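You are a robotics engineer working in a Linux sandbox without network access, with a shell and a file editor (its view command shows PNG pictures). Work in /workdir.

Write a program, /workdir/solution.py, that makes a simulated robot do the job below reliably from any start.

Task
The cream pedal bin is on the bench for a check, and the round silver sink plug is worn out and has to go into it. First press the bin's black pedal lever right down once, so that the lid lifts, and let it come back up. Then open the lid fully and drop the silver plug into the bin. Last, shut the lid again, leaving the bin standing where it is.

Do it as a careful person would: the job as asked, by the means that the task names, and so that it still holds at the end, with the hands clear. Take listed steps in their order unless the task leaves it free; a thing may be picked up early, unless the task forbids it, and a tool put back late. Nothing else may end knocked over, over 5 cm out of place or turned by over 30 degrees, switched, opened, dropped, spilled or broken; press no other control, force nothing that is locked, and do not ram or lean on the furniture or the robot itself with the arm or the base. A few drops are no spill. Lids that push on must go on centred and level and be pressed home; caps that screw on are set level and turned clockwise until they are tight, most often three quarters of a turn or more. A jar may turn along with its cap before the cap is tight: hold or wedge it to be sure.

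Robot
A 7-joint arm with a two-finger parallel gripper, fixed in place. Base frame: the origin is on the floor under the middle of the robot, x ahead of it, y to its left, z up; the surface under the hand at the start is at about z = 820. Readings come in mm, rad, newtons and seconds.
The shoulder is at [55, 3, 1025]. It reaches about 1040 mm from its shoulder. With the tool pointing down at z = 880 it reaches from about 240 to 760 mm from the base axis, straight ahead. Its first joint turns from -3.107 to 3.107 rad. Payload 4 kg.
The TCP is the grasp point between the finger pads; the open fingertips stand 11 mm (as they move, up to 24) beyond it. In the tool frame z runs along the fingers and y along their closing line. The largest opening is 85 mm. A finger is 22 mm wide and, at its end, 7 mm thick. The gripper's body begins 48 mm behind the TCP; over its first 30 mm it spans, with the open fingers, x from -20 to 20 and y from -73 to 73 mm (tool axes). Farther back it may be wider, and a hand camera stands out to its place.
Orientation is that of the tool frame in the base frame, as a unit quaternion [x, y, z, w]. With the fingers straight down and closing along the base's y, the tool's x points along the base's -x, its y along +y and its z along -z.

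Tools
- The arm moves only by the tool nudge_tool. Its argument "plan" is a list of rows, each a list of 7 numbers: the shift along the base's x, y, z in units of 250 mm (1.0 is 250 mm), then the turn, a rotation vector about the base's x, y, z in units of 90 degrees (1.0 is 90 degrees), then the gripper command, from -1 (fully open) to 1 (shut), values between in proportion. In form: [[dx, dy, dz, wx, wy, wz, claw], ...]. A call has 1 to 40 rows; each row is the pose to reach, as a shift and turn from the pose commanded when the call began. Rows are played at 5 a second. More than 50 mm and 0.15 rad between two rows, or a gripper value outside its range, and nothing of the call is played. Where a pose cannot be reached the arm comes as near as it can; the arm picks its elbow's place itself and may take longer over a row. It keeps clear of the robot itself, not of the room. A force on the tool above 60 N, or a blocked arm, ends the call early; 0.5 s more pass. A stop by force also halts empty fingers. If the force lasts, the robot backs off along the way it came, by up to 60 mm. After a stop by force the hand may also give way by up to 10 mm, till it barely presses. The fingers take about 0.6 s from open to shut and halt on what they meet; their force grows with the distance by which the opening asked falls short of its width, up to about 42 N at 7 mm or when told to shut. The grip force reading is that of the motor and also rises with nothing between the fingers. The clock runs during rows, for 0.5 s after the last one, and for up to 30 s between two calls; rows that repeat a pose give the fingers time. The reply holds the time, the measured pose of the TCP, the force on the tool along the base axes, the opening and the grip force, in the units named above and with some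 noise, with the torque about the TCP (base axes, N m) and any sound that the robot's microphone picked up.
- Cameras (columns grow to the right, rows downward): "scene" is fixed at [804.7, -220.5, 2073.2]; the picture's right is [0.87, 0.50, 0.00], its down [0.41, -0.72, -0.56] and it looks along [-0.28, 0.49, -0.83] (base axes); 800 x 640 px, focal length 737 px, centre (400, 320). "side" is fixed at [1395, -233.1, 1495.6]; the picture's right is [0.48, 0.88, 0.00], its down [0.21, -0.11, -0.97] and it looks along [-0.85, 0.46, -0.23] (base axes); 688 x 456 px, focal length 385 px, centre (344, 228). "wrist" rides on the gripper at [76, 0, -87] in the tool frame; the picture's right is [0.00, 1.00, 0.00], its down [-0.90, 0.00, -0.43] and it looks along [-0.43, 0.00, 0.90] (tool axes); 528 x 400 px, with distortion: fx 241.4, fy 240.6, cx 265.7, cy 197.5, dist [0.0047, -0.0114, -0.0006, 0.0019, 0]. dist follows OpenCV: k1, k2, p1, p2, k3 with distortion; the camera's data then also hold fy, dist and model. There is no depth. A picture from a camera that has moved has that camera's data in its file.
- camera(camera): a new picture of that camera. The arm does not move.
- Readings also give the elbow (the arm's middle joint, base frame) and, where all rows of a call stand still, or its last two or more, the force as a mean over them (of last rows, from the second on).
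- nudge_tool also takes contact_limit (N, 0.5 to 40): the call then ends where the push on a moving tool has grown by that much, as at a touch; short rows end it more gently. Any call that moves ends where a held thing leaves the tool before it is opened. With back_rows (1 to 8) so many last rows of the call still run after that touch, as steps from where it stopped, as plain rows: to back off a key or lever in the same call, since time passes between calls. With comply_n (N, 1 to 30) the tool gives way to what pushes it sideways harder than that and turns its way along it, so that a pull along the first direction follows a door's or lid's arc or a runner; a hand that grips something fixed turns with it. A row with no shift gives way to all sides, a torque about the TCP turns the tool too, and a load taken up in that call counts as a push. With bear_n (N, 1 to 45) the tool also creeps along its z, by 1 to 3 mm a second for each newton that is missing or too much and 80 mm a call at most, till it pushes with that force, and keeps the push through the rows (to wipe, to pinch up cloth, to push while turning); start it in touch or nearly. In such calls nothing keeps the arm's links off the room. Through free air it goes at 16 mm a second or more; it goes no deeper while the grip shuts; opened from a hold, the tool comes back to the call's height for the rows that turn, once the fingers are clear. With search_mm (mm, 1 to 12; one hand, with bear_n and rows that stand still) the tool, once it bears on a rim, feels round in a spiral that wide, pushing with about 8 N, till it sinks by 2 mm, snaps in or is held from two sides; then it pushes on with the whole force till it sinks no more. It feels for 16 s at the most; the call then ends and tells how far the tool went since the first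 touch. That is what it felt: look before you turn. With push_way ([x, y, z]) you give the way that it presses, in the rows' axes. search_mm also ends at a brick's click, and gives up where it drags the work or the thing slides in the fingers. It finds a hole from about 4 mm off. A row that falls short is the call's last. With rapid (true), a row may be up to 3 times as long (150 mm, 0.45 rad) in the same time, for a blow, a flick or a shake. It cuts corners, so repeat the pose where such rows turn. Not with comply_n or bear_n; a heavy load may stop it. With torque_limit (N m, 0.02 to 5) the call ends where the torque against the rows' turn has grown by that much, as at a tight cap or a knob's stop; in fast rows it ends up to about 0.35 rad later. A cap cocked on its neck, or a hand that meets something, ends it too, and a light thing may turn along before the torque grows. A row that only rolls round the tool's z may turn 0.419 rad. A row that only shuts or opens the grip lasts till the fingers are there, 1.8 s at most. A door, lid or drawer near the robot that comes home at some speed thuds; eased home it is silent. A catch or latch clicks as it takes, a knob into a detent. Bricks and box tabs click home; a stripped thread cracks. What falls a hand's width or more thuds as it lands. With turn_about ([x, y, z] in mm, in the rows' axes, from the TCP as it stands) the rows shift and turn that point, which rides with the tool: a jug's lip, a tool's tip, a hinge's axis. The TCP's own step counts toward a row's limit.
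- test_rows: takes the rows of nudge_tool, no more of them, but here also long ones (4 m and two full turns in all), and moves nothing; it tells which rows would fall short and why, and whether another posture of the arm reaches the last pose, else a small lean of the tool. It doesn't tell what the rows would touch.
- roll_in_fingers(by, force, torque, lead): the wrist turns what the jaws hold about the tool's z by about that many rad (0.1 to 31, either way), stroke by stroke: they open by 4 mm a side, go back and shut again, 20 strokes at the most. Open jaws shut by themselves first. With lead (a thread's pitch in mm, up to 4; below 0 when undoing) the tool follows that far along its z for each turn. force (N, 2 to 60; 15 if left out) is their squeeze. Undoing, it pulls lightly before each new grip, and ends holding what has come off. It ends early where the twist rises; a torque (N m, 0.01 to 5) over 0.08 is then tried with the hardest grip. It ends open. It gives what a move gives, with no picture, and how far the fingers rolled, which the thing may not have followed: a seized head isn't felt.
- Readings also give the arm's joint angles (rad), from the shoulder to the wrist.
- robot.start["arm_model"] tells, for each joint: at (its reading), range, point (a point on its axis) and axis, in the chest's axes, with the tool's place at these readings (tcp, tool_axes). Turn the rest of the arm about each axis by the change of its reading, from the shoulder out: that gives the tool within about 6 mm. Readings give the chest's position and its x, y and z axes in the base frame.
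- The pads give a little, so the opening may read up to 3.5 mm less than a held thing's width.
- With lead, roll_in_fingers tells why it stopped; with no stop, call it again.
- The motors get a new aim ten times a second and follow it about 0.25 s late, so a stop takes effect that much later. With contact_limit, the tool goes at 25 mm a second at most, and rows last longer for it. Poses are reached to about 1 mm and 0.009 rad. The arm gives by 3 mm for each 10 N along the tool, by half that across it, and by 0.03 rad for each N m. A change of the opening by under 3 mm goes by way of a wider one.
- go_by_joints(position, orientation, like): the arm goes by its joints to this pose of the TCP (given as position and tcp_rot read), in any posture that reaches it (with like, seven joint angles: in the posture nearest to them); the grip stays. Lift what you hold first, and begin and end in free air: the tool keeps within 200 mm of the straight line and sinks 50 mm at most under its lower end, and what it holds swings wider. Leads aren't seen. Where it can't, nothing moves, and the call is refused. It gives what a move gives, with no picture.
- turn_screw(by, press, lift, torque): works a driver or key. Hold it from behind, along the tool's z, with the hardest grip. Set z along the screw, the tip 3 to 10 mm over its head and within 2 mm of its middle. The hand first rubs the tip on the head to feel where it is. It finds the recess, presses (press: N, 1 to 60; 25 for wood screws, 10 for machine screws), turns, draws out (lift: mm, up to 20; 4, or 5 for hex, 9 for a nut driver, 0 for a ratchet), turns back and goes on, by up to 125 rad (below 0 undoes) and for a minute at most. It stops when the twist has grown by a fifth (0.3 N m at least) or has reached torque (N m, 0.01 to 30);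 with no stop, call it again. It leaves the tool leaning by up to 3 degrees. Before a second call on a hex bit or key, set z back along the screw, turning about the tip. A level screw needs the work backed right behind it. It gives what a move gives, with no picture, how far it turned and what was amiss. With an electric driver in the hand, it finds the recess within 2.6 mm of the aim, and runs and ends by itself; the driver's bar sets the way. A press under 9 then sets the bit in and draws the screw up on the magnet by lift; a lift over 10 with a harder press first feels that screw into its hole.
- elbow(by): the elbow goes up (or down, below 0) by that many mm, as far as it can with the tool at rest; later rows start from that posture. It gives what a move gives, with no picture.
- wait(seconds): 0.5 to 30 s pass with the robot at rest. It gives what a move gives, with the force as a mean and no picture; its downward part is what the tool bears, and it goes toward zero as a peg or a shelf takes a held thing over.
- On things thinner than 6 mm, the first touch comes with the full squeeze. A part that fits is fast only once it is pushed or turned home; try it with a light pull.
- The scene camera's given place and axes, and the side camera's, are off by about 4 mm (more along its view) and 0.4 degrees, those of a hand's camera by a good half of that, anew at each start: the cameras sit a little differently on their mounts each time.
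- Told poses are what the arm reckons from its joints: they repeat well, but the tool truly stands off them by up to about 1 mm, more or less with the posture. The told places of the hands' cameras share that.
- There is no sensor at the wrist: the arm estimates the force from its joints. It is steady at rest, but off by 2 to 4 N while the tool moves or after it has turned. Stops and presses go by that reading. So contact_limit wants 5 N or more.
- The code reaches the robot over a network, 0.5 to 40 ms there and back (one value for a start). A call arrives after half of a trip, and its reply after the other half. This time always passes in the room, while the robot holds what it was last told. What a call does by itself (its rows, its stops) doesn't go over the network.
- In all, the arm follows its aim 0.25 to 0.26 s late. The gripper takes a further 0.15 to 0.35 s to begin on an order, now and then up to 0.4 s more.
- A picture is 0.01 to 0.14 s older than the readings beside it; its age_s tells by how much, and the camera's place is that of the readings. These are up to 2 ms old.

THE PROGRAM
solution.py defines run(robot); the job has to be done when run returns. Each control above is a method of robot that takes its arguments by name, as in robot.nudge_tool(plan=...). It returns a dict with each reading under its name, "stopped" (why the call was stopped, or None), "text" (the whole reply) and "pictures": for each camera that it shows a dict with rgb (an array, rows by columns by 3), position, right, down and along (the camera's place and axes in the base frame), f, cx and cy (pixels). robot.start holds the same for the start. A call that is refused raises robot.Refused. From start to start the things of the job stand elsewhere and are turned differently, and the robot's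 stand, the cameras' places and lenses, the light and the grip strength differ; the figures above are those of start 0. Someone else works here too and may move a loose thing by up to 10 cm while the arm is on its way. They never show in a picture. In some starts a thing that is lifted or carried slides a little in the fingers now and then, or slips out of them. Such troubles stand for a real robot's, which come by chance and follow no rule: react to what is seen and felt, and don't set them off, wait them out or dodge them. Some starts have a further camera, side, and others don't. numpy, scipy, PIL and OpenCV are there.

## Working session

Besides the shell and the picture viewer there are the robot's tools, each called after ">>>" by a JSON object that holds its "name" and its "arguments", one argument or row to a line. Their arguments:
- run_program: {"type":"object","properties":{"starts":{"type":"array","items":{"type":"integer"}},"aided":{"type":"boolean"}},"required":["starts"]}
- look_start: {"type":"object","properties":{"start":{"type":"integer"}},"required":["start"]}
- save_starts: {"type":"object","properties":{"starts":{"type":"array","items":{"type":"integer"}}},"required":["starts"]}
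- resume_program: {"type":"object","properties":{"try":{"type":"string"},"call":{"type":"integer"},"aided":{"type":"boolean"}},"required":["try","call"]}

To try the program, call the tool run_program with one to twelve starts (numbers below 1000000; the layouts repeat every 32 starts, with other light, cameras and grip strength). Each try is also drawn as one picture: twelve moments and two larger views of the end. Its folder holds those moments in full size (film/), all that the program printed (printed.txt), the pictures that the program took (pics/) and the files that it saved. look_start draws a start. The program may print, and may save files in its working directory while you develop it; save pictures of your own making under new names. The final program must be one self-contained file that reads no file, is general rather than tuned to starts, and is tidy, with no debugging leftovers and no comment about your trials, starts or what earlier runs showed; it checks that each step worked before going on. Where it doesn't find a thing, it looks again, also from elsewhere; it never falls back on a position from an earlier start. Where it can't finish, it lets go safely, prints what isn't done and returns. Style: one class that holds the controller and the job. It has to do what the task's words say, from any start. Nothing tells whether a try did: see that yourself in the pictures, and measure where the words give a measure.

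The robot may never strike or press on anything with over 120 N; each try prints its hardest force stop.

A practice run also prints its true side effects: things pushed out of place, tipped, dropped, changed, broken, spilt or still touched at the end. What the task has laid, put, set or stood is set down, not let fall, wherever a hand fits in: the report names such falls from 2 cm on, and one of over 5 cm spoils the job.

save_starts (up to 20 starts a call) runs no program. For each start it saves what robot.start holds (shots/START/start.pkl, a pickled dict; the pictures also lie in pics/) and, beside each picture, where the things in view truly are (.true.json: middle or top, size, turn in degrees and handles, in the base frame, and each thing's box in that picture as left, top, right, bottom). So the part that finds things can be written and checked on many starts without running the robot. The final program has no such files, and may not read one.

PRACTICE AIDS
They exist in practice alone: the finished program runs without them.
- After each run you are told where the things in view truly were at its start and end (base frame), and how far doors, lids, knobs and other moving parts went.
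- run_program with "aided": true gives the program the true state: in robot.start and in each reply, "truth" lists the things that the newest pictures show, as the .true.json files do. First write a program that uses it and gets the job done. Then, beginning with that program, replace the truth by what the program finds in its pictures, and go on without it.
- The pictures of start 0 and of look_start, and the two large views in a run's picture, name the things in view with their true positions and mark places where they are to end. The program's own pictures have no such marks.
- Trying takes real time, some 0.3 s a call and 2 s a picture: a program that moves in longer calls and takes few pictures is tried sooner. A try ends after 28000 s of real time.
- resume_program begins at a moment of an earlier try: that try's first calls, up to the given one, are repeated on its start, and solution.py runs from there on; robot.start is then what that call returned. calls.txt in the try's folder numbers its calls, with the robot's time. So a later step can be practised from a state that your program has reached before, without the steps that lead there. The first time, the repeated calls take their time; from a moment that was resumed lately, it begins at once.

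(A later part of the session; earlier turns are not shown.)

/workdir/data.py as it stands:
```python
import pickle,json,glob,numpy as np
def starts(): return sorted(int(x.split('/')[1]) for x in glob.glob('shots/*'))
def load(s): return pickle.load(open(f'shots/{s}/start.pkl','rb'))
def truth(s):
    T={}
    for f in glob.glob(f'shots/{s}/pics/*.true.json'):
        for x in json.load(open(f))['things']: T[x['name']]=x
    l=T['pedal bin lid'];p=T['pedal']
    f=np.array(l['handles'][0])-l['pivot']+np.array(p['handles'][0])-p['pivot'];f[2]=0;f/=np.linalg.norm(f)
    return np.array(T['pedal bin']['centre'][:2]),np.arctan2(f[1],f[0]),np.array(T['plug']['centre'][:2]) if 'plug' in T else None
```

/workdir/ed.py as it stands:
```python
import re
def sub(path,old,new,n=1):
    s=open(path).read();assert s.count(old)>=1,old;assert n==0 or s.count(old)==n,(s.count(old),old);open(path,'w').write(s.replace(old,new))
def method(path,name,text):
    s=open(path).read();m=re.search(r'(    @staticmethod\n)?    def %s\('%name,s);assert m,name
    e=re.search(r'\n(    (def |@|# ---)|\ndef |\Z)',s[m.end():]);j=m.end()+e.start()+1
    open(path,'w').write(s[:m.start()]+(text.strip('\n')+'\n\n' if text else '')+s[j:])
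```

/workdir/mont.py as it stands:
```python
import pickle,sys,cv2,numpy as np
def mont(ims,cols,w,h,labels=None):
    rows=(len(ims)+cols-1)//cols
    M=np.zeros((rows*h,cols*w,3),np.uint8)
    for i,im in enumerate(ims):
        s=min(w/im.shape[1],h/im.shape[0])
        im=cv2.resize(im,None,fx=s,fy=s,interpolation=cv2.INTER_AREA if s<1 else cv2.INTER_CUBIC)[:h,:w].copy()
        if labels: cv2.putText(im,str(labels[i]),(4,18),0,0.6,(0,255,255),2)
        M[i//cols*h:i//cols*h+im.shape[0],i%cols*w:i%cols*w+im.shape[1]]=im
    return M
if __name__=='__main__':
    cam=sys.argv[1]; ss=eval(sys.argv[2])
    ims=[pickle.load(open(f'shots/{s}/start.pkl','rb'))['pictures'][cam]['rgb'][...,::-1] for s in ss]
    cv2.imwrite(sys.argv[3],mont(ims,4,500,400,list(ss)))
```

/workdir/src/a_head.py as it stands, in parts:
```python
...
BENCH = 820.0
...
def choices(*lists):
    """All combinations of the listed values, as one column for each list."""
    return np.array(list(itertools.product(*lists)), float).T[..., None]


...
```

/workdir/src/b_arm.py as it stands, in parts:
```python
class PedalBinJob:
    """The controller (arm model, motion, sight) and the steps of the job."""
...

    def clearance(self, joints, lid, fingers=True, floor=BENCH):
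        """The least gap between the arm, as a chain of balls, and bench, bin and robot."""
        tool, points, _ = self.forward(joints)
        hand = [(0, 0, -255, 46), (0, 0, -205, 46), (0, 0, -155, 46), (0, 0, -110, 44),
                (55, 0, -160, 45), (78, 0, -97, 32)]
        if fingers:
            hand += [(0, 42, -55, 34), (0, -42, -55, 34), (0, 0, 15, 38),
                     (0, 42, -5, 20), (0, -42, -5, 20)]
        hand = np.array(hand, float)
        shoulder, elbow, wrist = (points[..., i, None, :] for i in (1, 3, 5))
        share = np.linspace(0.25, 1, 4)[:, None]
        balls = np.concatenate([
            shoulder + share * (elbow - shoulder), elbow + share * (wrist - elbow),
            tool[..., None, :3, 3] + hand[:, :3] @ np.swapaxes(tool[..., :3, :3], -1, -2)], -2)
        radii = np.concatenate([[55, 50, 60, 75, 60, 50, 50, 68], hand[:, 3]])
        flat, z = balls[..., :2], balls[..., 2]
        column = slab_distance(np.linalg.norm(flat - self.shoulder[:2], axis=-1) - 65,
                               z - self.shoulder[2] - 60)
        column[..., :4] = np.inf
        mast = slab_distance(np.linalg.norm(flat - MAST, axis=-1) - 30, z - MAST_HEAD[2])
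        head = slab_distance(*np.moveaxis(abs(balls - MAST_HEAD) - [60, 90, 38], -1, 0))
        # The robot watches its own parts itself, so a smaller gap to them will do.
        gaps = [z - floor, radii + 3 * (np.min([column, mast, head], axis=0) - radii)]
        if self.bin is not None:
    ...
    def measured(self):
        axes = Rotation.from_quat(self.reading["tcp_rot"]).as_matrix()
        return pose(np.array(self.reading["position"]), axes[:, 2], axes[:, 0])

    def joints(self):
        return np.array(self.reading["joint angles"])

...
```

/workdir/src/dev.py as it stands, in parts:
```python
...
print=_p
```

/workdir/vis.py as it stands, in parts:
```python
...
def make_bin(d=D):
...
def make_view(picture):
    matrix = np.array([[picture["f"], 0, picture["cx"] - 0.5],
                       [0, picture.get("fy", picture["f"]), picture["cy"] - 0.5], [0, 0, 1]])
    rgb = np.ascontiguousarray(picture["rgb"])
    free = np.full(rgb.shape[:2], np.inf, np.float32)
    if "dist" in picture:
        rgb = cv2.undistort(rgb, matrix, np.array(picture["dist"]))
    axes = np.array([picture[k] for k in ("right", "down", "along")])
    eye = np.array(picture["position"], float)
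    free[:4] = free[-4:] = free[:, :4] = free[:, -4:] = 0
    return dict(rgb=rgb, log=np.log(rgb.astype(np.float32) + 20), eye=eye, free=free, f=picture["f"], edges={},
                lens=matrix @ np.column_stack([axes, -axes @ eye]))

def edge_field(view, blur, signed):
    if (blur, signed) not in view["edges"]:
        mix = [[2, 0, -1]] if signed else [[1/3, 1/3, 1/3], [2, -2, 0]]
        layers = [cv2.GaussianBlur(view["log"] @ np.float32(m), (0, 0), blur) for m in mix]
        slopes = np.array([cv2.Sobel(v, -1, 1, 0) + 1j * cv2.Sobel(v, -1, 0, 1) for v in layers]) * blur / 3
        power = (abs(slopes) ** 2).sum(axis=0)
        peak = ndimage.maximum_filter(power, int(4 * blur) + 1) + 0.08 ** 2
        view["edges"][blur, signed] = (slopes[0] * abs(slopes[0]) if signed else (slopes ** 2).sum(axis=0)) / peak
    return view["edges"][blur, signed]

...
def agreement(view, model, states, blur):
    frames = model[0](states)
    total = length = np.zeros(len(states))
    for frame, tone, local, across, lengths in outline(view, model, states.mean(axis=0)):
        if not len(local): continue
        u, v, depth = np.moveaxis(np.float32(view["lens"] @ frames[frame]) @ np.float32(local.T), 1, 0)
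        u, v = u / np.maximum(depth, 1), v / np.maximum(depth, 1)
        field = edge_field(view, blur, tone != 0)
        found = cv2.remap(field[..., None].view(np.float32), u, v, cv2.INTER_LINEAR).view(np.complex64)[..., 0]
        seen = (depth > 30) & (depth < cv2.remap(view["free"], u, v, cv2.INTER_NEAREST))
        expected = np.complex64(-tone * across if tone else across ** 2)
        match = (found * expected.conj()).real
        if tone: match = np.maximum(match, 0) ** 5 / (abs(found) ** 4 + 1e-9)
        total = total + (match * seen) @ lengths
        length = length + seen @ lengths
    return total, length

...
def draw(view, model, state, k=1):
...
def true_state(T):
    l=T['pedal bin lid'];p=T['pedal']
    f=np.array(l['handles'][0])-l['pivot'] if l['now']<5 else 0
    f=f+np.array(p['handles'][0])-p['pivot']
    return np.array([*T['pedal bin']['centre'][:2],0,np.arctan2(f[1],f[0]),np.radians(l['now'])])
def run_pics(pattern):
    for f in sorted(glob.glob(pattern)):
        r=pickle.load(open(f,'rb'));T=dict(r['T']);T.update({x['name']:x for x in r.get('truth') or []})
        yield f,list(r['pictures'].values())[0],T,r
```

View /workdir/v/a.png

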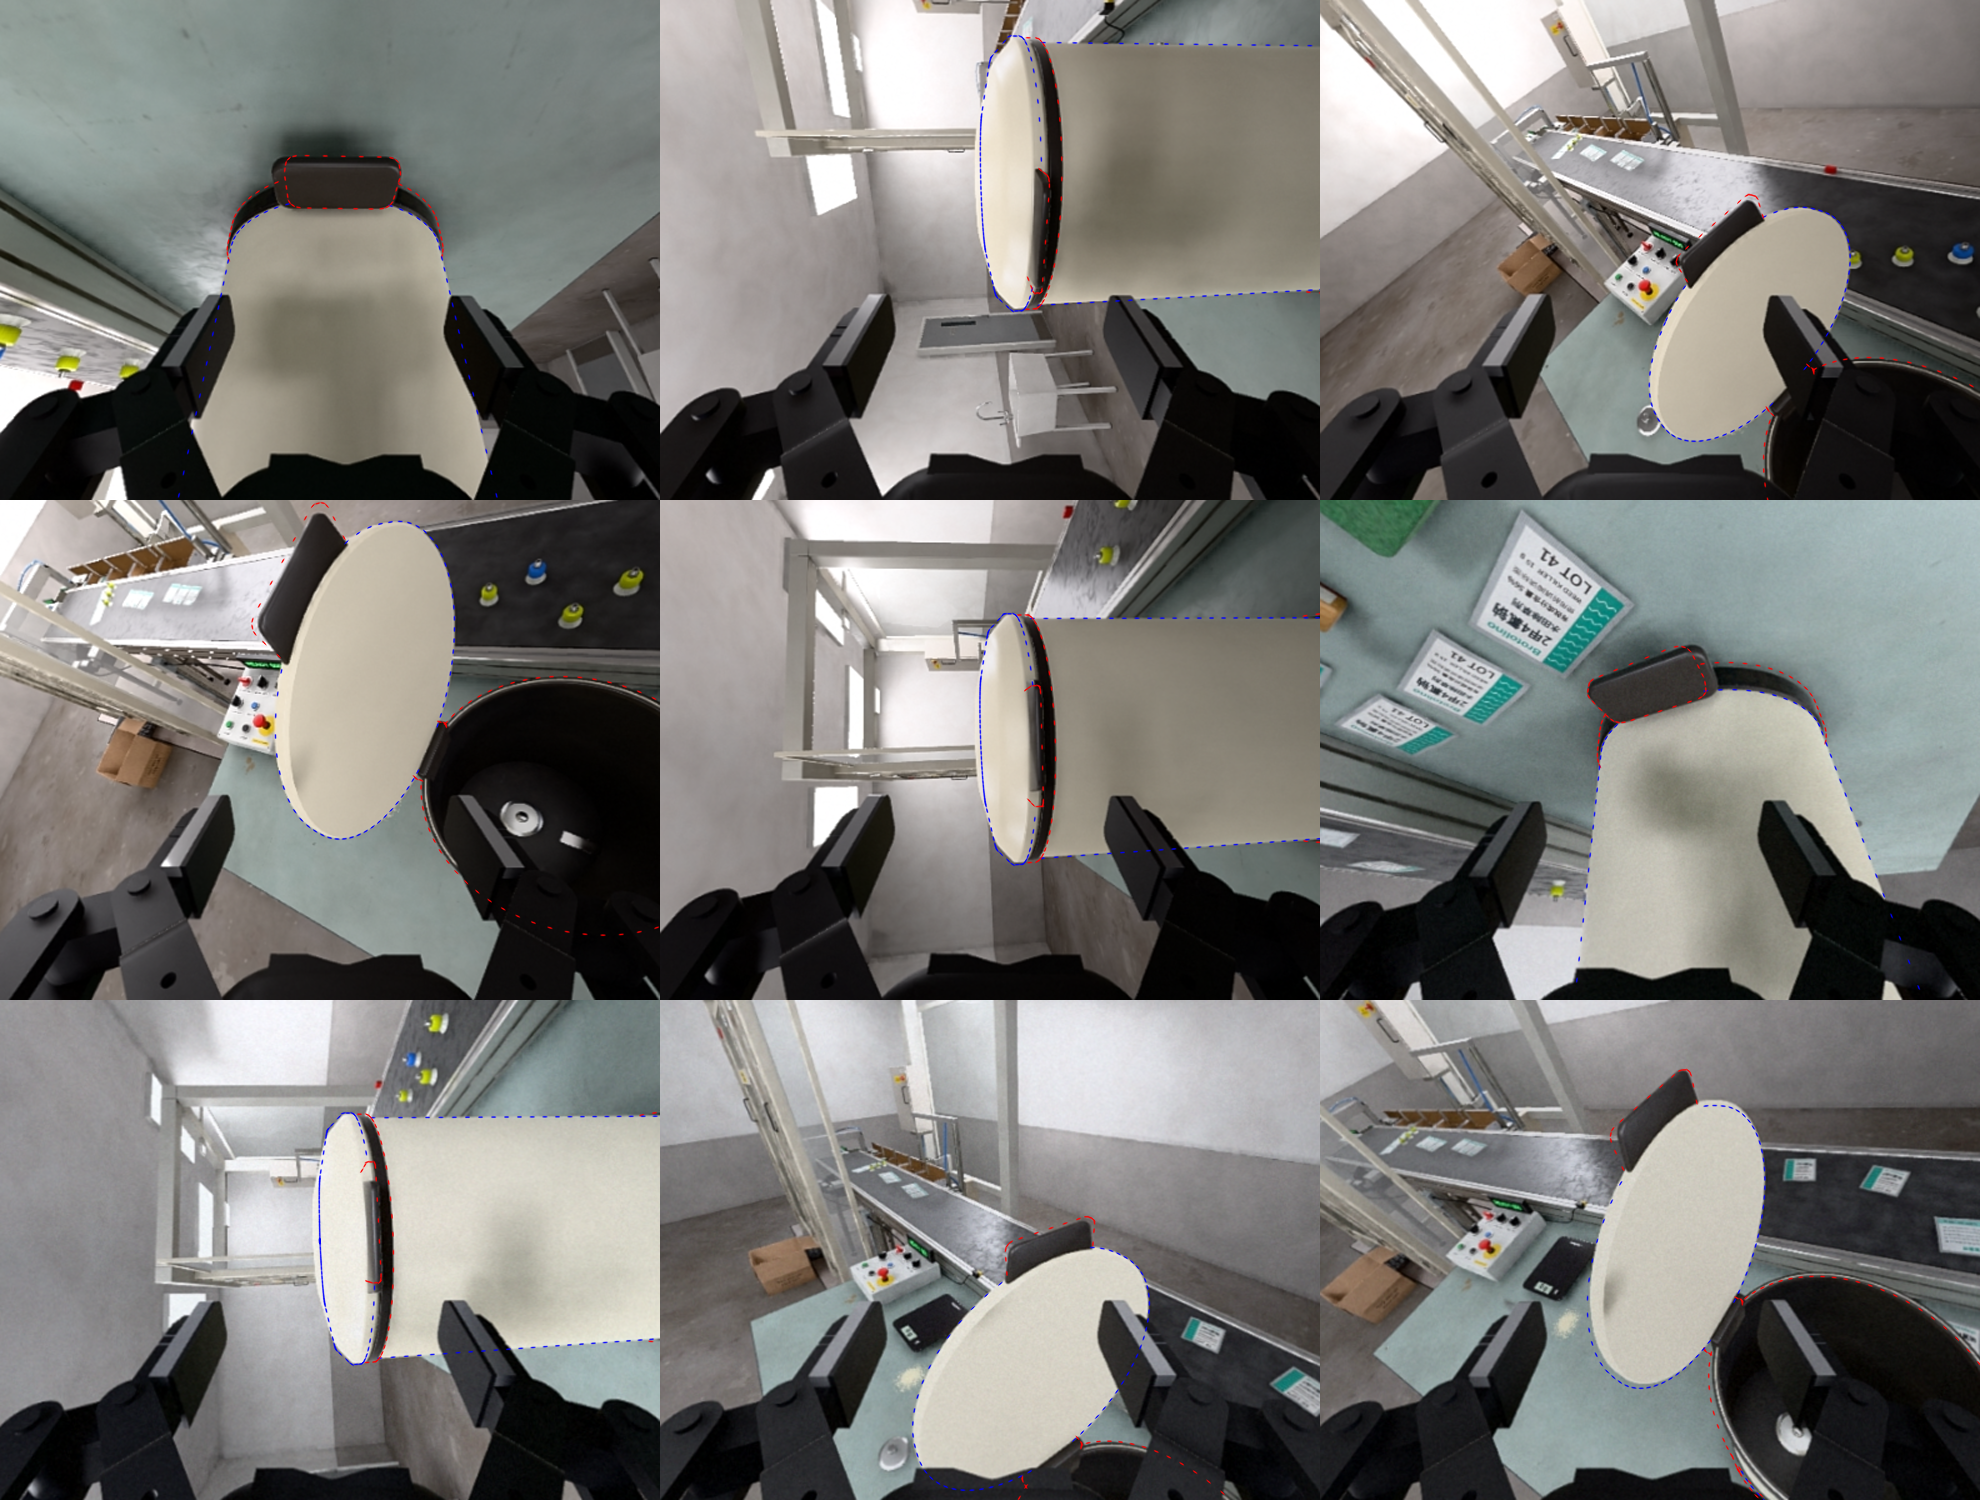

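```bash
cd /workdir && python - <<'EOF'
from data import *
from scipy.spatial.transform import Rotation as R
np.set_printoptions(suppress=True,precision=2,linewidth=200)
for s in starts():
    d=load(s);w=d['pictures']['wrist'];A=R.from_quat(d['tcp_rot']).as_matrix()
    print(s,(w['position']-d['position'])@A,w['along']@A,w['f'],w['cx'],w['cy'],w['rgb'].shape,w.get('model'),w.get('dist'),[(k,c['rgb'].shape[:2],c['f'],c.get('model')) for k,c in d['pictures'].items() if k!='wrist'])
EOF
```

```text
0 [ 76.13   0.25 -87.35] [-0.43 -0.    0.9 ] 241.4 265.7 197.5 (400, 528, 3) radial [ 0.   -0.01 -0.    0.    0.  ] [('scene', (640, 800), 736.6, None), ('side', (456, 688), 384.9, None)]
1 [ 75.7  -0.7 -87.3] [-0.43  0.    0.9 ] 241.4 265.7 197.5 (400, 528, 3) radial [ 0.   -0.01 -0.    0.    0.  ] [('scene', (640, 800), 879.2, None), ('side', (456, 688), 417.4, None)]
2 [ 75.5   0.7 -87.2] [-0.43 -0.    0.9 ] 241.4 265.7 197.5 (400, 528, 3) radial [ 0.   -0.01 -0.    0.    0.  ] [('scene', (640, 800), 751.1, None), ('side', (456, 688), 366.3, None)]
3 [ 75.75  -0.57 -87.3 ] [-0.43 -0.    0.9 ] 241.4 265.7 197.5 (400, 528, 3) radial [ 0.   -0.01 -0.    0.    0.  ] [('scene', (640, 800), 869.6, None), ('side', (456, 688), 358.1, None)]
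4 [ 75.6   0.3 -87.6] [-0.43  0.    0.9 ] 241.4 265.7 197.5 (400, 528, 3) radial [ 0.   -0.01 -0.    0.    0.  ] [('scene', (640, 800), 879.2, None), ('side', (456, 688), 410.1, None)]
5 [ 75.67   0.45 -87.35] [-0.43  0.    0.9 ] 241.4 265.7 197.5 (400, 528, 3) radial [ 0.   -0.01 -0.    0.    0.  ] [('scene', (640, 800), 643.0, None), ('side', (456, 688), 420.2, None)]
6 [ 75.6   0.8 -87.4] [-0.43  0.    0.9 ] 241.4 265.7 197.5 (400, 528, 3) radial [ 0.   -0.01 -0.    0.    0.  ] [('scene', (640, 800), 726.5, None), ('side', (456, 688), 401.1, None)]
7 [ 76.    -0.45 -87.3 ] [-0.43  0.    0.9 ] 241.4 265.7 197.5 (400, 528, 3) radial [ 0.   -0.01 -0.    0.    0.  ] [('scene', (640, 800), 876.7, None), ('side', (456, 688), 405.9, None)]
8 [ 75.8  -0.3 -87.6] [-0.43  0.    0.9 ] 241.4 265.7 197.5 (400, 528, 3) radial [ 0.   -0.01 -0.    0.    0.  ] [('scene', (640, 800), 708.4, None), ('side', (456, 688), 364.9, None)]
9 [ 76.     0.27 -87.1 ] [-0.43  0.    0.9 ] 241.4 265.7 197.5 (400, 528, 3) radial [ 0.   -0.01 -0.    0.    0.  ] [('scene', (640, 800), 754.0, None), ('side', (456, 688), 388.2, None)]
10 [ 75.8   -0.55 -87.1 ] [-0.43 -0.    0.9 ] 241.4 265.7 197.5 (400, 528, 3) radial [ 0.   -0.01 -0.    0.    0.  ] [('scene', (640, 800), 839.2, None), ('side', (456, 688), 337.4, None)]
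11 [ 75.63   0.25 -87.35] [-0.43 -0.    0.9 ] 241.4 265.7 197.5 (400, 528, 3) radial [ 0.   -0.01 -0.    0.    0.  ] [('scene', (640, 800), 723.3, None), ('side', (456, 688), 403.2, None)]
12 [ 75.9    0.08 -87.6 ] [-0.43 -0.    0.9 ] 241.4 265.7 197.5 (400, 528, 3) radial [ 0.   -0.01 -0.    0.    0.  ] [('scene', (640, 800), 654.1, None), ('side', (456, 688), 354.0, None)]
13 [ 76.5   0.6 -87.1] [-0.43 -0.    0.9 ] 241.4 265.7 197.5 (400, 528, 3) radial [ 0.   -0.01 -0.    0.    0.  ] [('scene', (640, 800), 529.3, None), ('side', (456, 688), 345.7, None)]
14 [ 75.9   -0.55 -87.4 ] [-0.43  0.    0.9 ] 241.4 265.7 197.5 (400, 528, 3) radial [ 0.   -0.01 -0.    0.    0.  ] [('scene', (640, 800), 681.3, None), ('side', (456, 688), 412.2, None)]
15 [ 75.8   0.3 -86.9] [-0.43  0.    0.9 ] 241.4 265.7 197.5 (400, 528, 3) radial [ 0.   -0.01 -0.    0.    0.  ] [('scene', (640, 800), 673.6, None), ('side', (456, 688), 519.1, None)]
16 [ 75.3   -0.05 -87.3 ] [-0.43 -0.    0.9 ] 241.4 265.7 197.5 (400, 528, 3) radial [ 0.   -0.01 -0.    0.    0.  ] [('scene', (640, 800), 652.8, None), ('side', (456, 688), 361.4, None)]
17 [ 74.85  -0.23 -87.4 ] [-0.43 -0.    0.9 ] 241.4 265.7 197.5 (400, 528, 3) radial [ 0.   -0.01 -0.    0.    0.  ] [('scene', (640, 800), 679.5, None), ('side', (456, 688), 344.3, None)]
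18 [ 75.93   0.6  -87.15] [-0.43 -0.    0.9 ] 241.4 265.7 197.5 (400, 528, 3) radial [ 0.   -0.01 -0.    0.    0.  ] [('scene', (640, 800), 760.8, None), ('side', (456, 688), 346.7, None)]
19 [ 75.33  -0.43 -87.15] [-0.43 -0.    0.9 ] 241.4 265.7 197.5 (400, 528, 3) radial [ 0.   -0.01 -0.    0.    0.  ] [('scene', (640, 800), 879.2, None), ('side', (456, 688), 355.1, None)]
```

```bash
cd /workdir && python - <<'EOF'
from ed import *
sub('src/b_arm.py','''    def clearance(self, joints, lid, fingers=True, floor=BENCH):
        """The least gap between the arm, as a chain of balls, and bench, bin and robot."""
        tool''','''    def balls(self, joints, fingers=True):
        """The arm and hand as a chain of balls: their centres and radii."""
        tool''')
sub('src/b_arm.py','''        radii = np.concatenate([[55, 50, 60, 75, 60, 50, 50, 68], hand[:, 3]])
''','''        return balls, np.concatenate([[55, 50, 60, 75, 60, 50, 50, 68], hand[:, 3]])

    def clearance(self, joints, lid, fingers=True, floor=BENCH):
        """The least gap between the arm and the bench, the bin or the robot's body."""
        balls, radii = self.balls(joints, fingers)
''')
EOF
cat >> vis.py <<'EOF'

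exec(open('src/b_arm.py').read())
import types, data, re
_jobs={}
def job_for(s):
    if s not in _jobs: _jobs[s]=PedalBinJob(types.SimpleNamespace(start=data.load(s)))
    return _jobs[s]
def project(view, points):
    p = points @ view['lens'][:, :3].T + view['lens'][:, 3]
    return p[..., :2] / p[..., 2:], p[..., 2]
def masked(picture, job, reading):
    v = make_view(picture); job.reading = reading
    if 'dist' in picture:
        tool = job.measured()
        for half, profile in ((14, [(40, 14), (53, 14), (40, -30), (64, -25)]), (21, [(44, -28), (66, -22), (76, -55), (18, -75), (50, -75)]), (37, [(0, -65), (24, -65), (36, -85), (0, -85)])):
            for side in (1, -1):
                corners = np.array([(x, side * y, z) for x in (half, -half) for y, z in profile]) @ tool[:3, :3].T + tool[:3, 3]
                cv2.fillConvexPoly(v['free'], cv2.convexHull(np.int32(project(v, corners)[0])), 0)
    else:
        centres, radii = job.balls(job.joints())
        pix, depth = project(v, centres)
        for i in np.argsort(-depth):
            cv2.circle(v['free'], np.int32(pix[i]), int(radii[i] * v['f'] / depth[i]), depth[i], -1)
    return v
def start_of(f): return int(re.search(r'start(\d+)', f).group(1))
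EOF
cat > t4.py <<'EOF'
from vis import *
from mont import mont
ims=[]
for f,p,T,r in list(run_pics('runs/009_start[01]/p0[12]*.pkl')):
    v=masked(p,job_for(start_of(f)),r['reading']);im=v['rgb'][...,::-1].copy();m=v['free']<1e5;im[m]=im[m]*0.7+[0,0,76];ims.append(im)
cv2.imwrite('v/a.png',mont(ims,2,660,500))
EOF
python t4.py
cat > cal.py <<'EOF'
from vis import *
import time,json
from scipy.spatial.transform import Rotation as R
np.set_printoptions(suppress=True,precision=2,linewidth=200)
d=dict(D);d.update(pw=46,b1=267,bw=35,ld=33,lc=29,rb=124)
items=[]
for f,p,T,r in run_pics('runs/009_start*/p*wrist_[bl]i[nd].pkl'):
    items.append([masked(p,job_for(start_of(f)),r['reading']),true_state(T),true_state(T),2.])
for s in data.starts()[:12]:
    st=data.load(s);c,a,_=data.truth(s)
    items.append([masked(st['pictures']['scene'],job_for(s),st),np.r_[c,0,a,0],np.r_[c,0,a,0],7.])
def place(M,steps):
    for it in items:
        v,s0,s,sig=it
        for st in steps:
            g=choices(*[np.arange(-n,n+1) for n in(2,2,2,0,0)])[...,0].T;S=s+g*st*sig/2
            t,l=agreement(v,M,S,2 if st>1 else 1)
            s=S[np.argmax(t-3*(((S-s0)[:,:3]/sig)**2).sum(1))]
        it[2]=s
def score(d,blur):
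    M=make_bin(d);o=np.array([agreement(v,M,s[None],blur) for v,_,s,_ in items])[...,0].sum(0);return o[0]-0.5*o[1],o[0]/o[1]
for rnd,(step,blur) in enumerate([(2,2),(1,2),(1,1),(.5,1),(.5,1),(.25,1)]):
    place(make_bin(d),(2,1,.4) if rnd<3 else (.8,.3));best=score(d,blur)
    for k in d:
        for sg in(1,-1):
            ok=False
            for _ in range(4):
                e=dict(d);e[k]+=sg*step*(3 if k in('ra','rc','pc','bc','hz0') else 1)
                if k in('pc','bc') and e[k]<1:break
                sc=score(e,blur)
                if sc>best:best,d,ok=sc,e,True
                else:break
            if ok:break
    E=np.array([it[2]-it[1] for it in items if it[3]==2])
    print(best,d,E.mean(0),E.std(0),flush=True);json.dump(d,open('dims.json','w'))
EOF
time timeout 560 python cal.py
```

```text
(np.float64(1858.6835305269633), np.float64(0.5281674408247877)) {'rb': 124, 'hb': 24, 'r': 121, 'rt': 124, 't0': 335, 't1': 351, 'p0': 126, 'p1': 174, 'pw': 46, 'pz0': 36, 'pz1': 44, 'pc': 10, 'rl': 125, 'l0': -1, 'l1': 6, 'ra': 112, 'la': 19, 'rc': 76, 'lc': 31, 'ld': 39, 'b1': 269, 'bw': 35, 'bz0': 1, 'bz1': 5, 'bc': 6, 'h0': -124, 'hw': 35, 'hz0': 313, 'hz1': 353} [-1.69  0.79  2.74  0.    0.  ] [2.41 2.65 2.19 0.   0.  ]
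(np.float64(2816.0509230103125), np.float64(0.542775325679844)) {'rb': 124, 'hb': 24, 'r': 121, 'rt': 123, 't0': 335, 't1': 350, 'p0': 126, 'p1': 175, 'pw': 46, 'pz0': 36, 'pz1': 44, 'pc': 10, 'rl': 125, 'l0': -1, 'l1': 6, 'ra': 109, 'la': 19, 'rc': 73, 'lc': 31, 'ld': 39, 'b1': 269, 'bw': 35, 'bz0': 1, 'bz1': 5, 'bc': 9, 'h0': -124, 'hw': 36, 'hz0': 313, 'hz1': 352} [-1.36  0.74  2.45  0.    0.  ] [2.32 2.52 2.33 0.   0.  ]
(np.float64(2473.089744944162), np.float64(0.5381523165311342)) {'rb': 123, 'hb': 24, 'r': 121, 'rt': 123, 't0': 335, 't1': 350, 'p0': 127, 'p1': 175, 'pw': 46, 'pz0': 36, 'pz1': 44, 'pc': 10, 'rl': 125, 'l0': -2, 'l1': 6, 'ra': 109, 'la': 19, 'rc': 73, 'lc': 31, 'ld': 39, 'b1': 269, 'bw': 35, 'bz0': 0, 'bz1': 5, 'bc': 9, 'h0': -124, 'hw': 35, 'hz0': 313, 'hz1': 351} [-1.38  0.8   2.55  0.    0.  ] [2.4  2.52 2.43 0.   0.  ]
(np.float64(3696.7613495393416), np.float64(0.5572226123179208)) {'rb': 123.5, 'hb': 24, 'r': 121.5, 'rt': 122.5, 't0': 335, 't1': 350, 'p0': 127, 'p1': 174.5, 'pw': 46.5, 'pz0': 36, 'pz1': 43.5, 'pc': 11.5, 'rl': 125, 'l0': -2.5, 'l1': 6, 'ra': 109, 'la': 19, 'rc': 73, 'lc': 31, 'ld': 39, 'b1': 269, 'bw': 35, 'bz0': 0, 'bz1': 5, 'bc': 9, 'h0': -124, 'hw': 35, 'hz0': 311.5, 'hz1': 351} [-1.31  0.82  2.5   0.    0.  ] [2.45 2.56 2.48 0.   0.  ]
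(np.float64(4481.407921770617), np.float64(0.5695453434789781)) {'rb': 123.0, 'hb': 24.5, 'r': 121.5, 'rt': 122.5, 't0': 335, 't1': 350, 'p0': 126.5, 'p1': 174.5, 'pw': 47.0, 'pz0': 36, 'pz1': 43.0, 'pc': 11.5, 'rl': 125, 'l0': -3.0, 'l1': 6, 'ra': 109, 'la': 19.5, 'rc': 73, 'lc': 31.5, 'ld': 39.5, 'b1': 269, 'bw': 35, 'bz0': 0, 'bz1': 5, 'bc': 9, 'h0': -124, 'hw': 35, 'hz0': 311.5, 'hz1': 351.5} [-1.06  0.8   2.23  0.    0.  ] [2.47 2.29 2.4  0.   0.  ]
(np.float64(4825.6219087457175), np.float64(0.5749419925075264)) {'rb': 123.25, 'hb': 24.75, 'r': 121.75, 'rt': 122.5, 't0': 335.25, 't1': 349.75, 'p0': 126.0, 'p1': 174.5, 'pw': 46.75, 'pz0': 36, 'pz1': 42.75, 'pc': 11.5, 'rl': 125, 'l0': -3.25, 'l1': 6, 'ra': 109, 'la': 19.75, 'rc': 72.25, 'lc': 31.5, 'ld': 39.75, 'b1': 269, 'bw': 35, 'bz0': 0, 'bz1': 4.75, 'bc': 9, 'h0': -124, 'hw': 35, 'hz0': 311.5, 'hz1': 351.75} [-0.88  0.73  2.11  0.    0.  ] [2.47 2.22 2.42 0.   0.  ]
real	2m24.274s
user	2m23.947s
sys	0m0.537s
```

View /workdir/v/a.png

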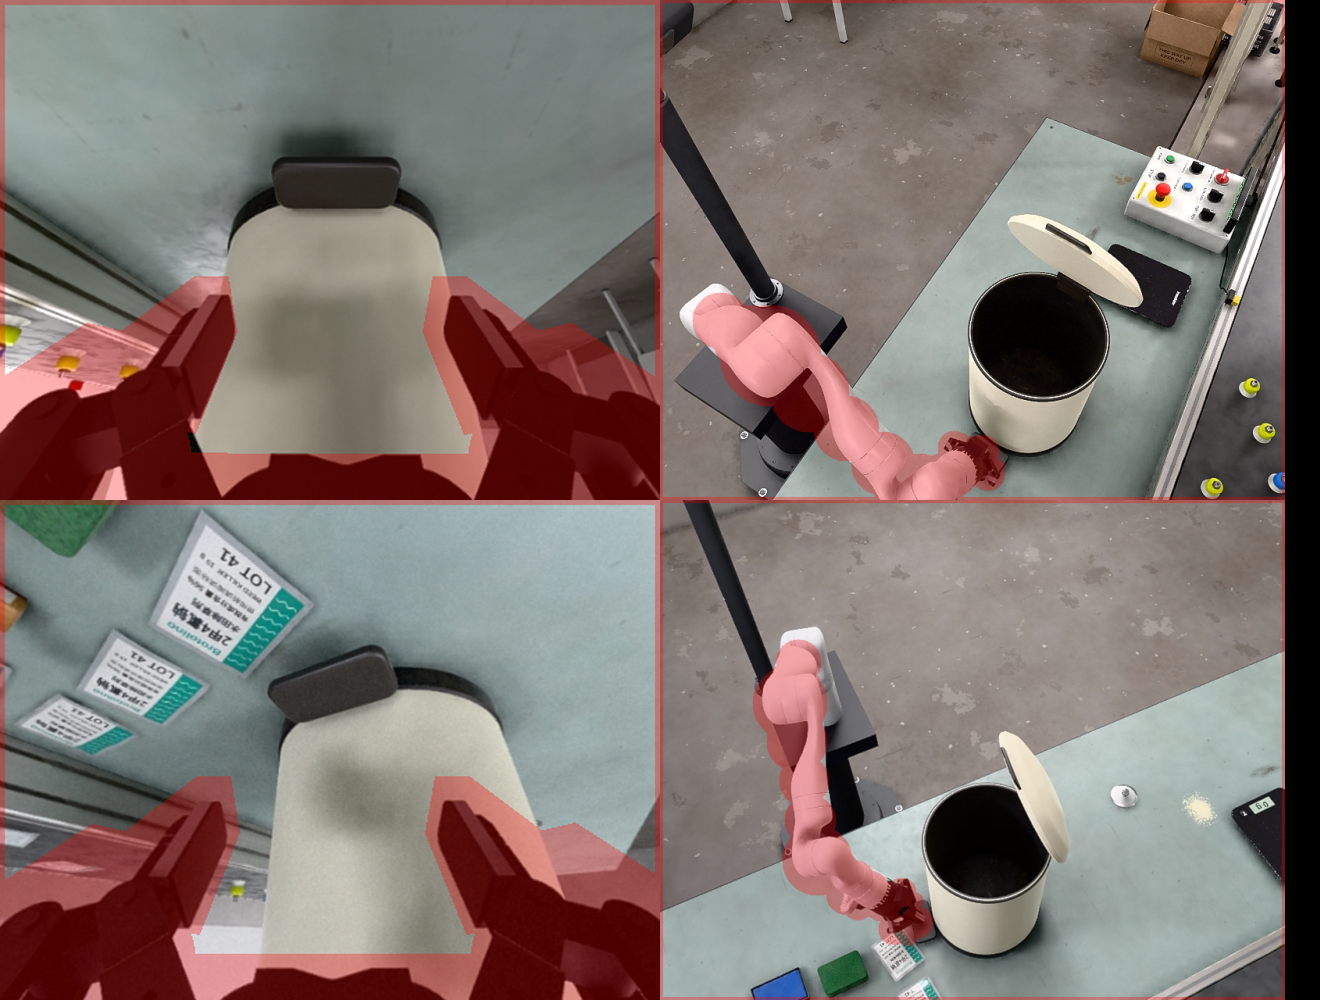

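```bash
cd /workdir && python - <<'EOF'
from ed import *
sub('vis.py','log=np.log(rgb.astype(np.float32) + 20)','log=np.float32(rgb / rgb.mean(axis=(0, 1)))')
sub('vis.py','mix = [[2, 0, -1]] if signed else [[1/3, 1/3, 1/3], [2, -2, 0]]','mix = {1: [[2.5, 0, -2]], -1: [[1/3, 1/3, 1/3]], 0: [[1/3, 1/3, 1/3], [2, -2, 0]]}[signed]')
sub('vis.py','edge_field(view, blur, tone != 0)','edge_field(view, blur, tone)')
s=open('vis.py').read()
i=s.index("        tool = job.measured()");j=s.index("    else:\n        centres")
s=s[:i]+'''        half = np.array([[0.36, 0.13], [0.49, 0.13], [0.75, 0.42], [1.2, 0.46], [1.2, 0.9], [0, 0.9], [0, 0.66], [0.43, 0.66], [0.34, 0.3]])
        for side in (1, -1):
            cv2.fillPoly(v['free'], [np.int32(half * [side, 1] * picture['f'] + [picture['cx'], picture['cy']])], 0)
'''+s[j:]
open('vis.py','w').write(s)
EOF
cat > cal.py <<'EOF'
from vis import *
import time,json
from scipy.spatial.transform import Rotation as R
np.set_printoptions(suppress=True,precision=2,linewidth=200)
d=json.load(open('dims.json'));d.update(h0=-128,hz0=320,l0=-2,t0=336,t1=349,hb=26)
groups={}
for f,p,T,r in run_pics('runs/009_start*/p*wrist_[bl]i[nd].pkl'):
    groups.setdefault(('w',start_of(f)),[]).append((masked(p,job_for(start_of(f)),r['reading']),true_state(T),p))
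for s in data.starts()[:14]:
    st=data.load(s);c,a,_=data.truth(s);p=st['pictures']['scene']
    groups[('s',s)]=[(masked(p,job_for(s),st),np.r_[c,0,a,0],p)]
corr={k:np.zeros(6) for k in groups}
def apply(k,c):
    for v,s,p in groups[k]:
        K=np.array([[p["f"],0,p["cx"]-.5],[0,p.get("fy",p["f"]),p["cy"]-.5],[0,0,1]]);A=np.array([p[x] for x in("right","down","along")])
        eye=p['position']+c[:3]@A;A=R.from_rotvec(c[3:]/(300 if k[0]=='w' else 700)).as_matrix()@A;v['eye']=eye;v['lens']=K@np.column_stack([A,-A@eye])
def gscore(k,M,c,blur):
    apply(k,c);return sum(agreement(v,M,s[None],blur)[0][0] for v,s,p in groups[k])-(1 if k[0]=='w' else .1)*(c**2).sum()
def place(M,steps):
    for k in groups:
        for st,blur in steps:
            c=corr[k];b=gscore(k,M,c,blur)
            dirs=list(np.eye(6)[::-1])+[np.array([1,0,0,0,1.,0]),np.array([0,1,0,-1.,0,0])]
            for e in dirs:
                for sg in(1,-1):
                    while (x:=gscore(k,M,c+sg*st*e,blur))>b: b,c=x,c+sg*st*e
            corr[k]=c
        apply(k,corr[k])
def score(d,blur):
    M=make_bin(d);o=np.array([agreement(v,M,s[None],blur) for g in groups.values() for v,s,_ in g])[...,0].sum(0);return o[0]-0.5*o[1],o[0]/o[1]
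for rnd,(step,blur) in enumerate([(1,2),(1,1),(.5,1),(.5,1),(.25,1)]):
    place(make_bin(d),((1.5,4),(1,2),(.4,1)) if rnd<2 else ((.3,1),));best=score(d,blur)
    for k in d:
        if k=='h0':continue
        for sg in(1,-1):
            ok=False
            for _ in range(4):
                e=dict(d);e[k]+=sg*step*(3 if k in('ra','rc','pc','bc','hz0') else 1)
                if k in('pc','bc') and e[k]<1:break
                sc=score(e,blur)
                if sc>best:best,d,ok=sc,e,True
                else:break
            if ok:break
    E=np.array([c for k,c in corr.items() if k[0]=='w'])
    print(best,d,E.mean(0),E.std(0),flush=True);json.dump(d,open('dims.json','w'))
print(E)
from mont import mont
M=make_bin(d);ims=[draw(v,M,s,2)[:600,200:866] for v,s,p in groups['w',2][:2]+groups['w',2][3:4]]
for k in(0,6,5,3,8,13):
    v,s,p=groups['s',k][0];u=project(v,np.r_[s[:2],1020])[0];im=draw(v,M,s,2);x,y=np.maximum(np.int32(u*2-[333,300]),0);ims.append(im[y:y+600,x:x+666])
cv2.imwrite('v/a.png',mont(ims[:6],3,666,600))
EOF
time timeout 570 python cal.py
```

```text
(np.float64(5242.511253419405), np.float64(0.5745011212602167)) {'rb': 124.25, 'hb': 26, 'r': 121.75, 'rt': 122.5, 't0': 336, 't1': 350, 'p0': 124.0, 'p1': 174.5, 'pw': 47.75, 'pz0': 35, 'pz1': 41.75, 'pc': 11.5, 'rl': 125, 'l0': -2, 'l1': 6, 'ra': 112, 'la': 19.75, 'rc': 78.25, 'lc': 32.5, 'ld': 41.75, 'b1': 269, 'bw': 35, 'bz0': 0, 'bz1': 4.75, 'bc': 9, 'h0': -128, 'hw': 35, 'hz0': 320, 'hz1': 350.75} [-0.79 -0.63  0.87 -0.23 -0.38  0.33] [2.44 1.44 2.35 1.19 0.78 1.07]
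(np.float64(4907.06551643346), np.float64(0.5702200498291667)) {'rb': 123.25, 'hb': 26, 'r': 121.75, 'rt': 122.5, 't0': 336, 't1': 350, 'p0': 124.0, 'p1': 174.5, 'pw': 46.75, 'pz0': 35, 'pz1': 41.75, 'pc': 11.5, 'rl': 125, 'l0': -2, 'l1': 6, 'ra': 112, 'la': 19.75, 'rc': 78.25, 'lc': 32.5, 'ld': 42.75, 'b1': 269, 'bw': 35, 'bz0': 0, 'bz1': 4.75, 'bc': 9, 'h0': -128, 'hw': 35, 'hz0': 320, 'hz1': 350.75} [-0.77 -0.27  0.49 -0.39 -0.58  0.04] [2.85 1.63 2.79 1.38 0.72 0.86]
(np.float64(5586.812669249179), np.float64(0.580257635476004)) {'rb': 123.25, 'hb': 26.5, 'r': 122.25, 'rt': 122.5, 't0': 336, 't1': 350, 'p0': 124.0, 'p1': 174.5, 'pw': 47.25, 'pz0': 36.0, 'pz1': 41.75, 'pc': 13.0, 'rl': 125, 'l0': -2, 'l1': 6, 'ra': 112, 'la': 20.25, 'rc': 78.25, 'lc': 32.5, 'ld': 42.25, 'b1': 269, 'bw': 35, 'bz0': 0, 'bz1': 5.25, 'bc': 9, 'h0': -128, 'hw': 35, 'hz0': 318.5, 'hz1': 351.25} [-0.67 -0.4   0.46 -0.19 -0.48 -0.06] [2.97 1.5  2.74 1.38 0.91 0.87]
(np.float64(6470.572385597203), np.float64(0.5926329672637562)) {'rb': 123.25, 'hb': 27.0, 'r': 122.25, 'rt': 123.0, 't0': 336.5, 't1': 350, 'p0': 124.0, 'p1': 174.5, 'pw': 47.75, 'pz0': 36.0, 'pz1': 41.75, 'pc': 13.0, 'rl': 125, 'l0': -2, 'l1': 6.5, 'ra': 112, 'la': 20.25, 'rc': 78.25, 'lc': 33.0, 'ld': 42.25, 'b1': 269, 'bw': 35, 'bz0': 0, 'bz1': 5.75, 'bc': 9, 'h0': -128, 'hw': 35, 'hz0': 323.0, 'hz1': 351.75} [-0.7   0.03  0.02 -0.66 -0.41 -0.12] [2.83 1.56 2.66 1.27 1.19 0.95]
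(np.float64(7075.603031831262), np.float64(0.6011880705097538)) {'rb': 123.25, 'hb': 27.25, 'r': 122.25, 'rt': 123.25, 't0': 336.75, 't1': 350, 'p0': 124.0, 'p1': 174.5, 'pw': 47.75, 'pz0': 35.75, 'pz1': 41.75, 'pc': 13.0, 'rl': 125, 'l0': -1.75, 'l1': 6.5, 'ra': 112, 'la': 20.5, 'rc': 78.25, 'lc': 33.25, 'ld': 42.5, 'b1': 269, 'bw': 35, 'bz0': 0.5, 'bz1': 6.0, 'bc': 9, 'h0': -128, 'hw': 34.75, 'hz0': 326.0, 'hz1': 351.75} [-0.6   0.   -0.14 -0.62 -0.44 -0.06] [2.83 1.45 2.62 1.24 1.12 0.95]
[[-1.6  0.1 -0.2 -0.6  1.1  1.2]
 [ 1.8 -2.6  1.3  0.7  0.9 -0.9]
 [-5.4  1.4 -2.4 -0.2 -1.4  0.1]
 [-1.1 -1.5 -0.3  1.2 -0.8 -1.1]
 [-1.   0.1  3.8 -0.8 -1.2 -0.8]
 [-4.1  0.3  0.3 -2.1 -0.4 -0.5]
 [-0.5 -1.3  1.9 -0.5 -1.9 -0.9]
 [ 3.   1.5  0.3 -0.2  1.1  1.1]
 [ 3.5  2.  -6.  -3.1 -1.4  1.3]]
real	4m38.069s
user	4m13.511s
sys	0m1.655s
```

View /workdir/v/a.png

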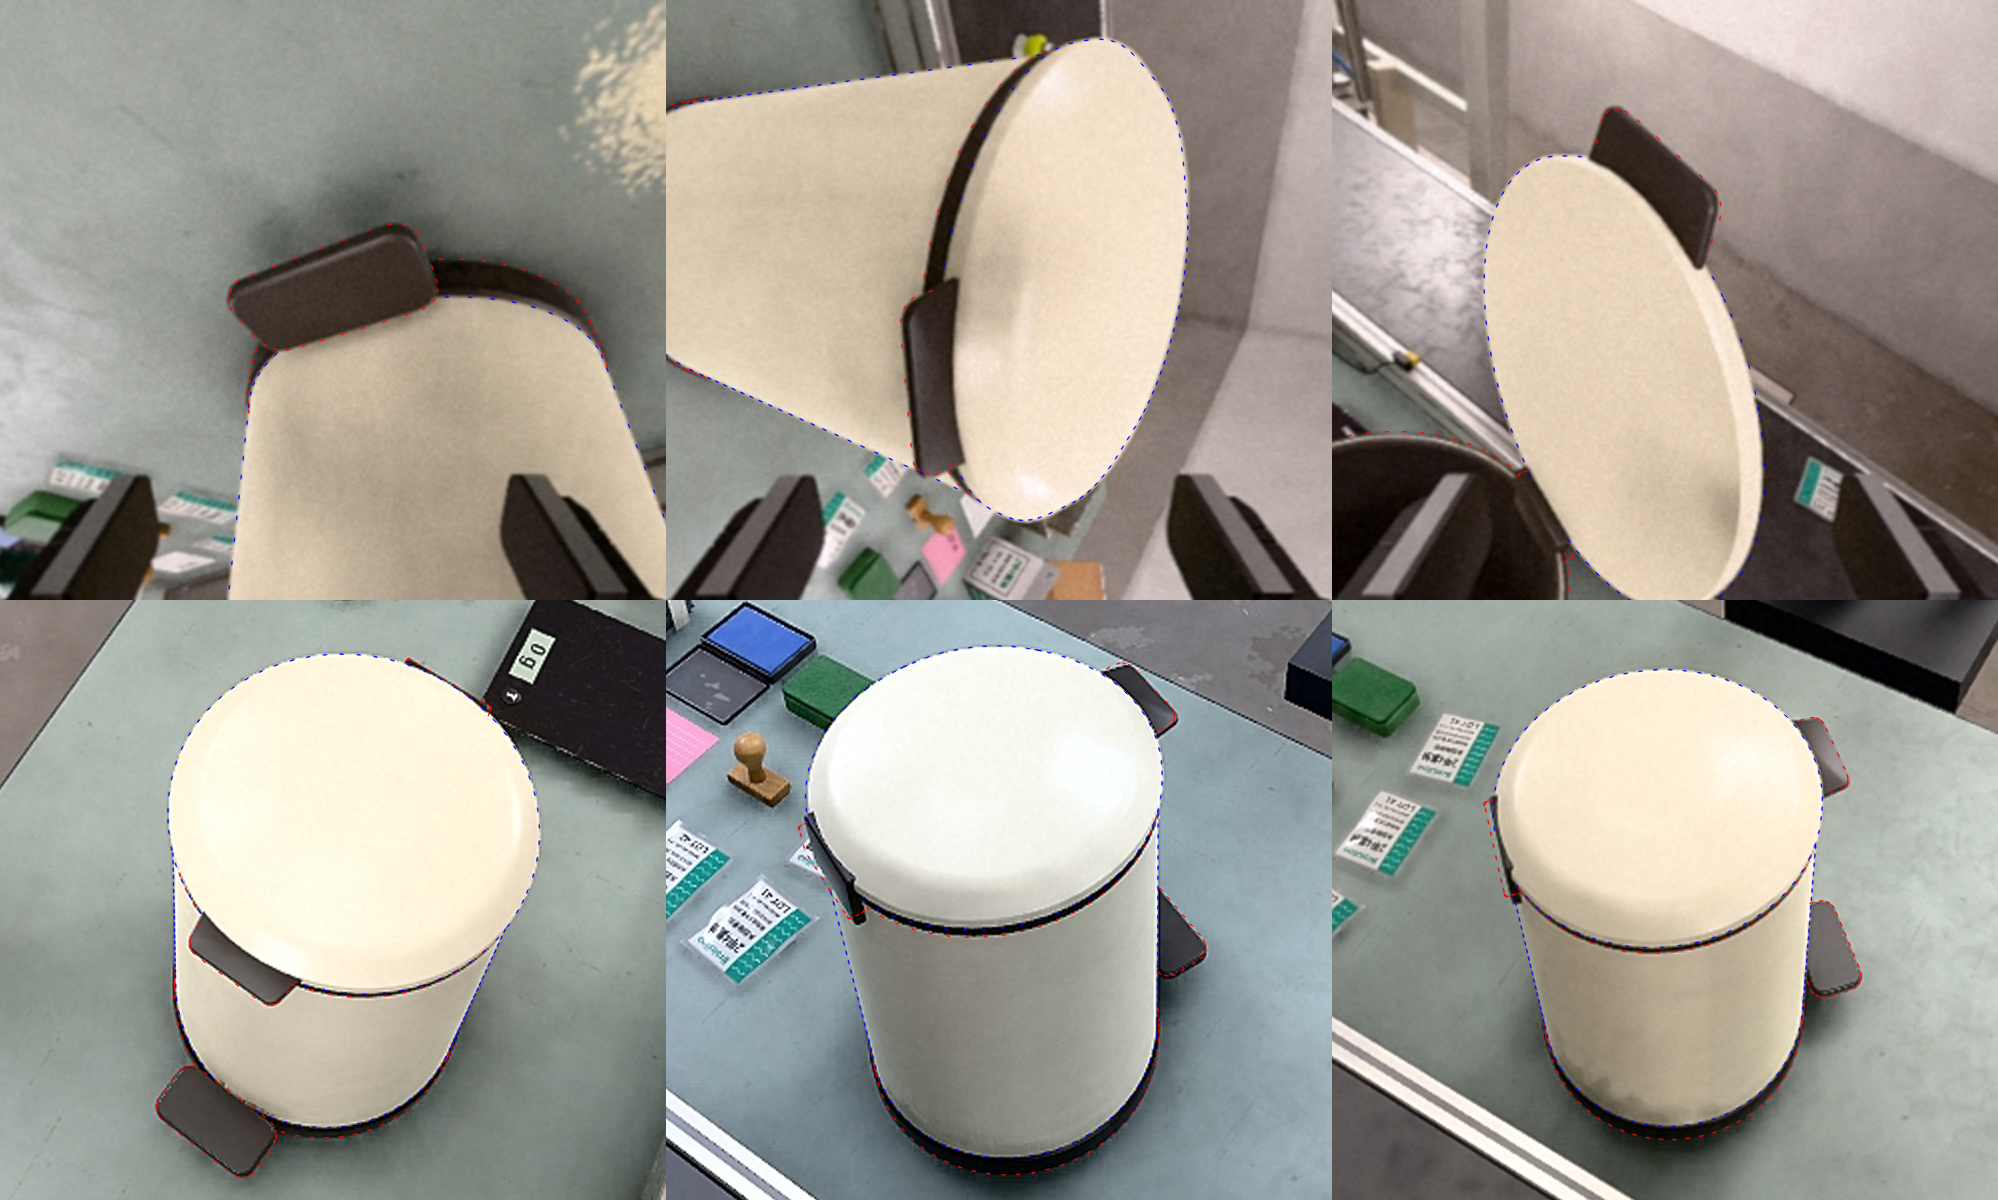

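```bash
cd /workdir && cat > t5.py <<'EOF'
from vis import *
from mont import mont
ims=[]
for f,p,T,r in list(run_pics('runs/009_start*/p*wrist_plug.pkl'))[1::2][:8]+list(run_pics('runs/009_start*/p*wrist_held.pkl'))[:4]:
    v=make_view(p);u=project(v,np.array(T['plug']['centre']))[0];x,y=np.int32(u)-80
    ims.append(v['rgb'][max(y,0):y+160,x:x+160,::-1])
cv2.imwrite('v/a.png',mont(ims,4,400,400))
EOF
python t5.py
```

```text
(no output)
```

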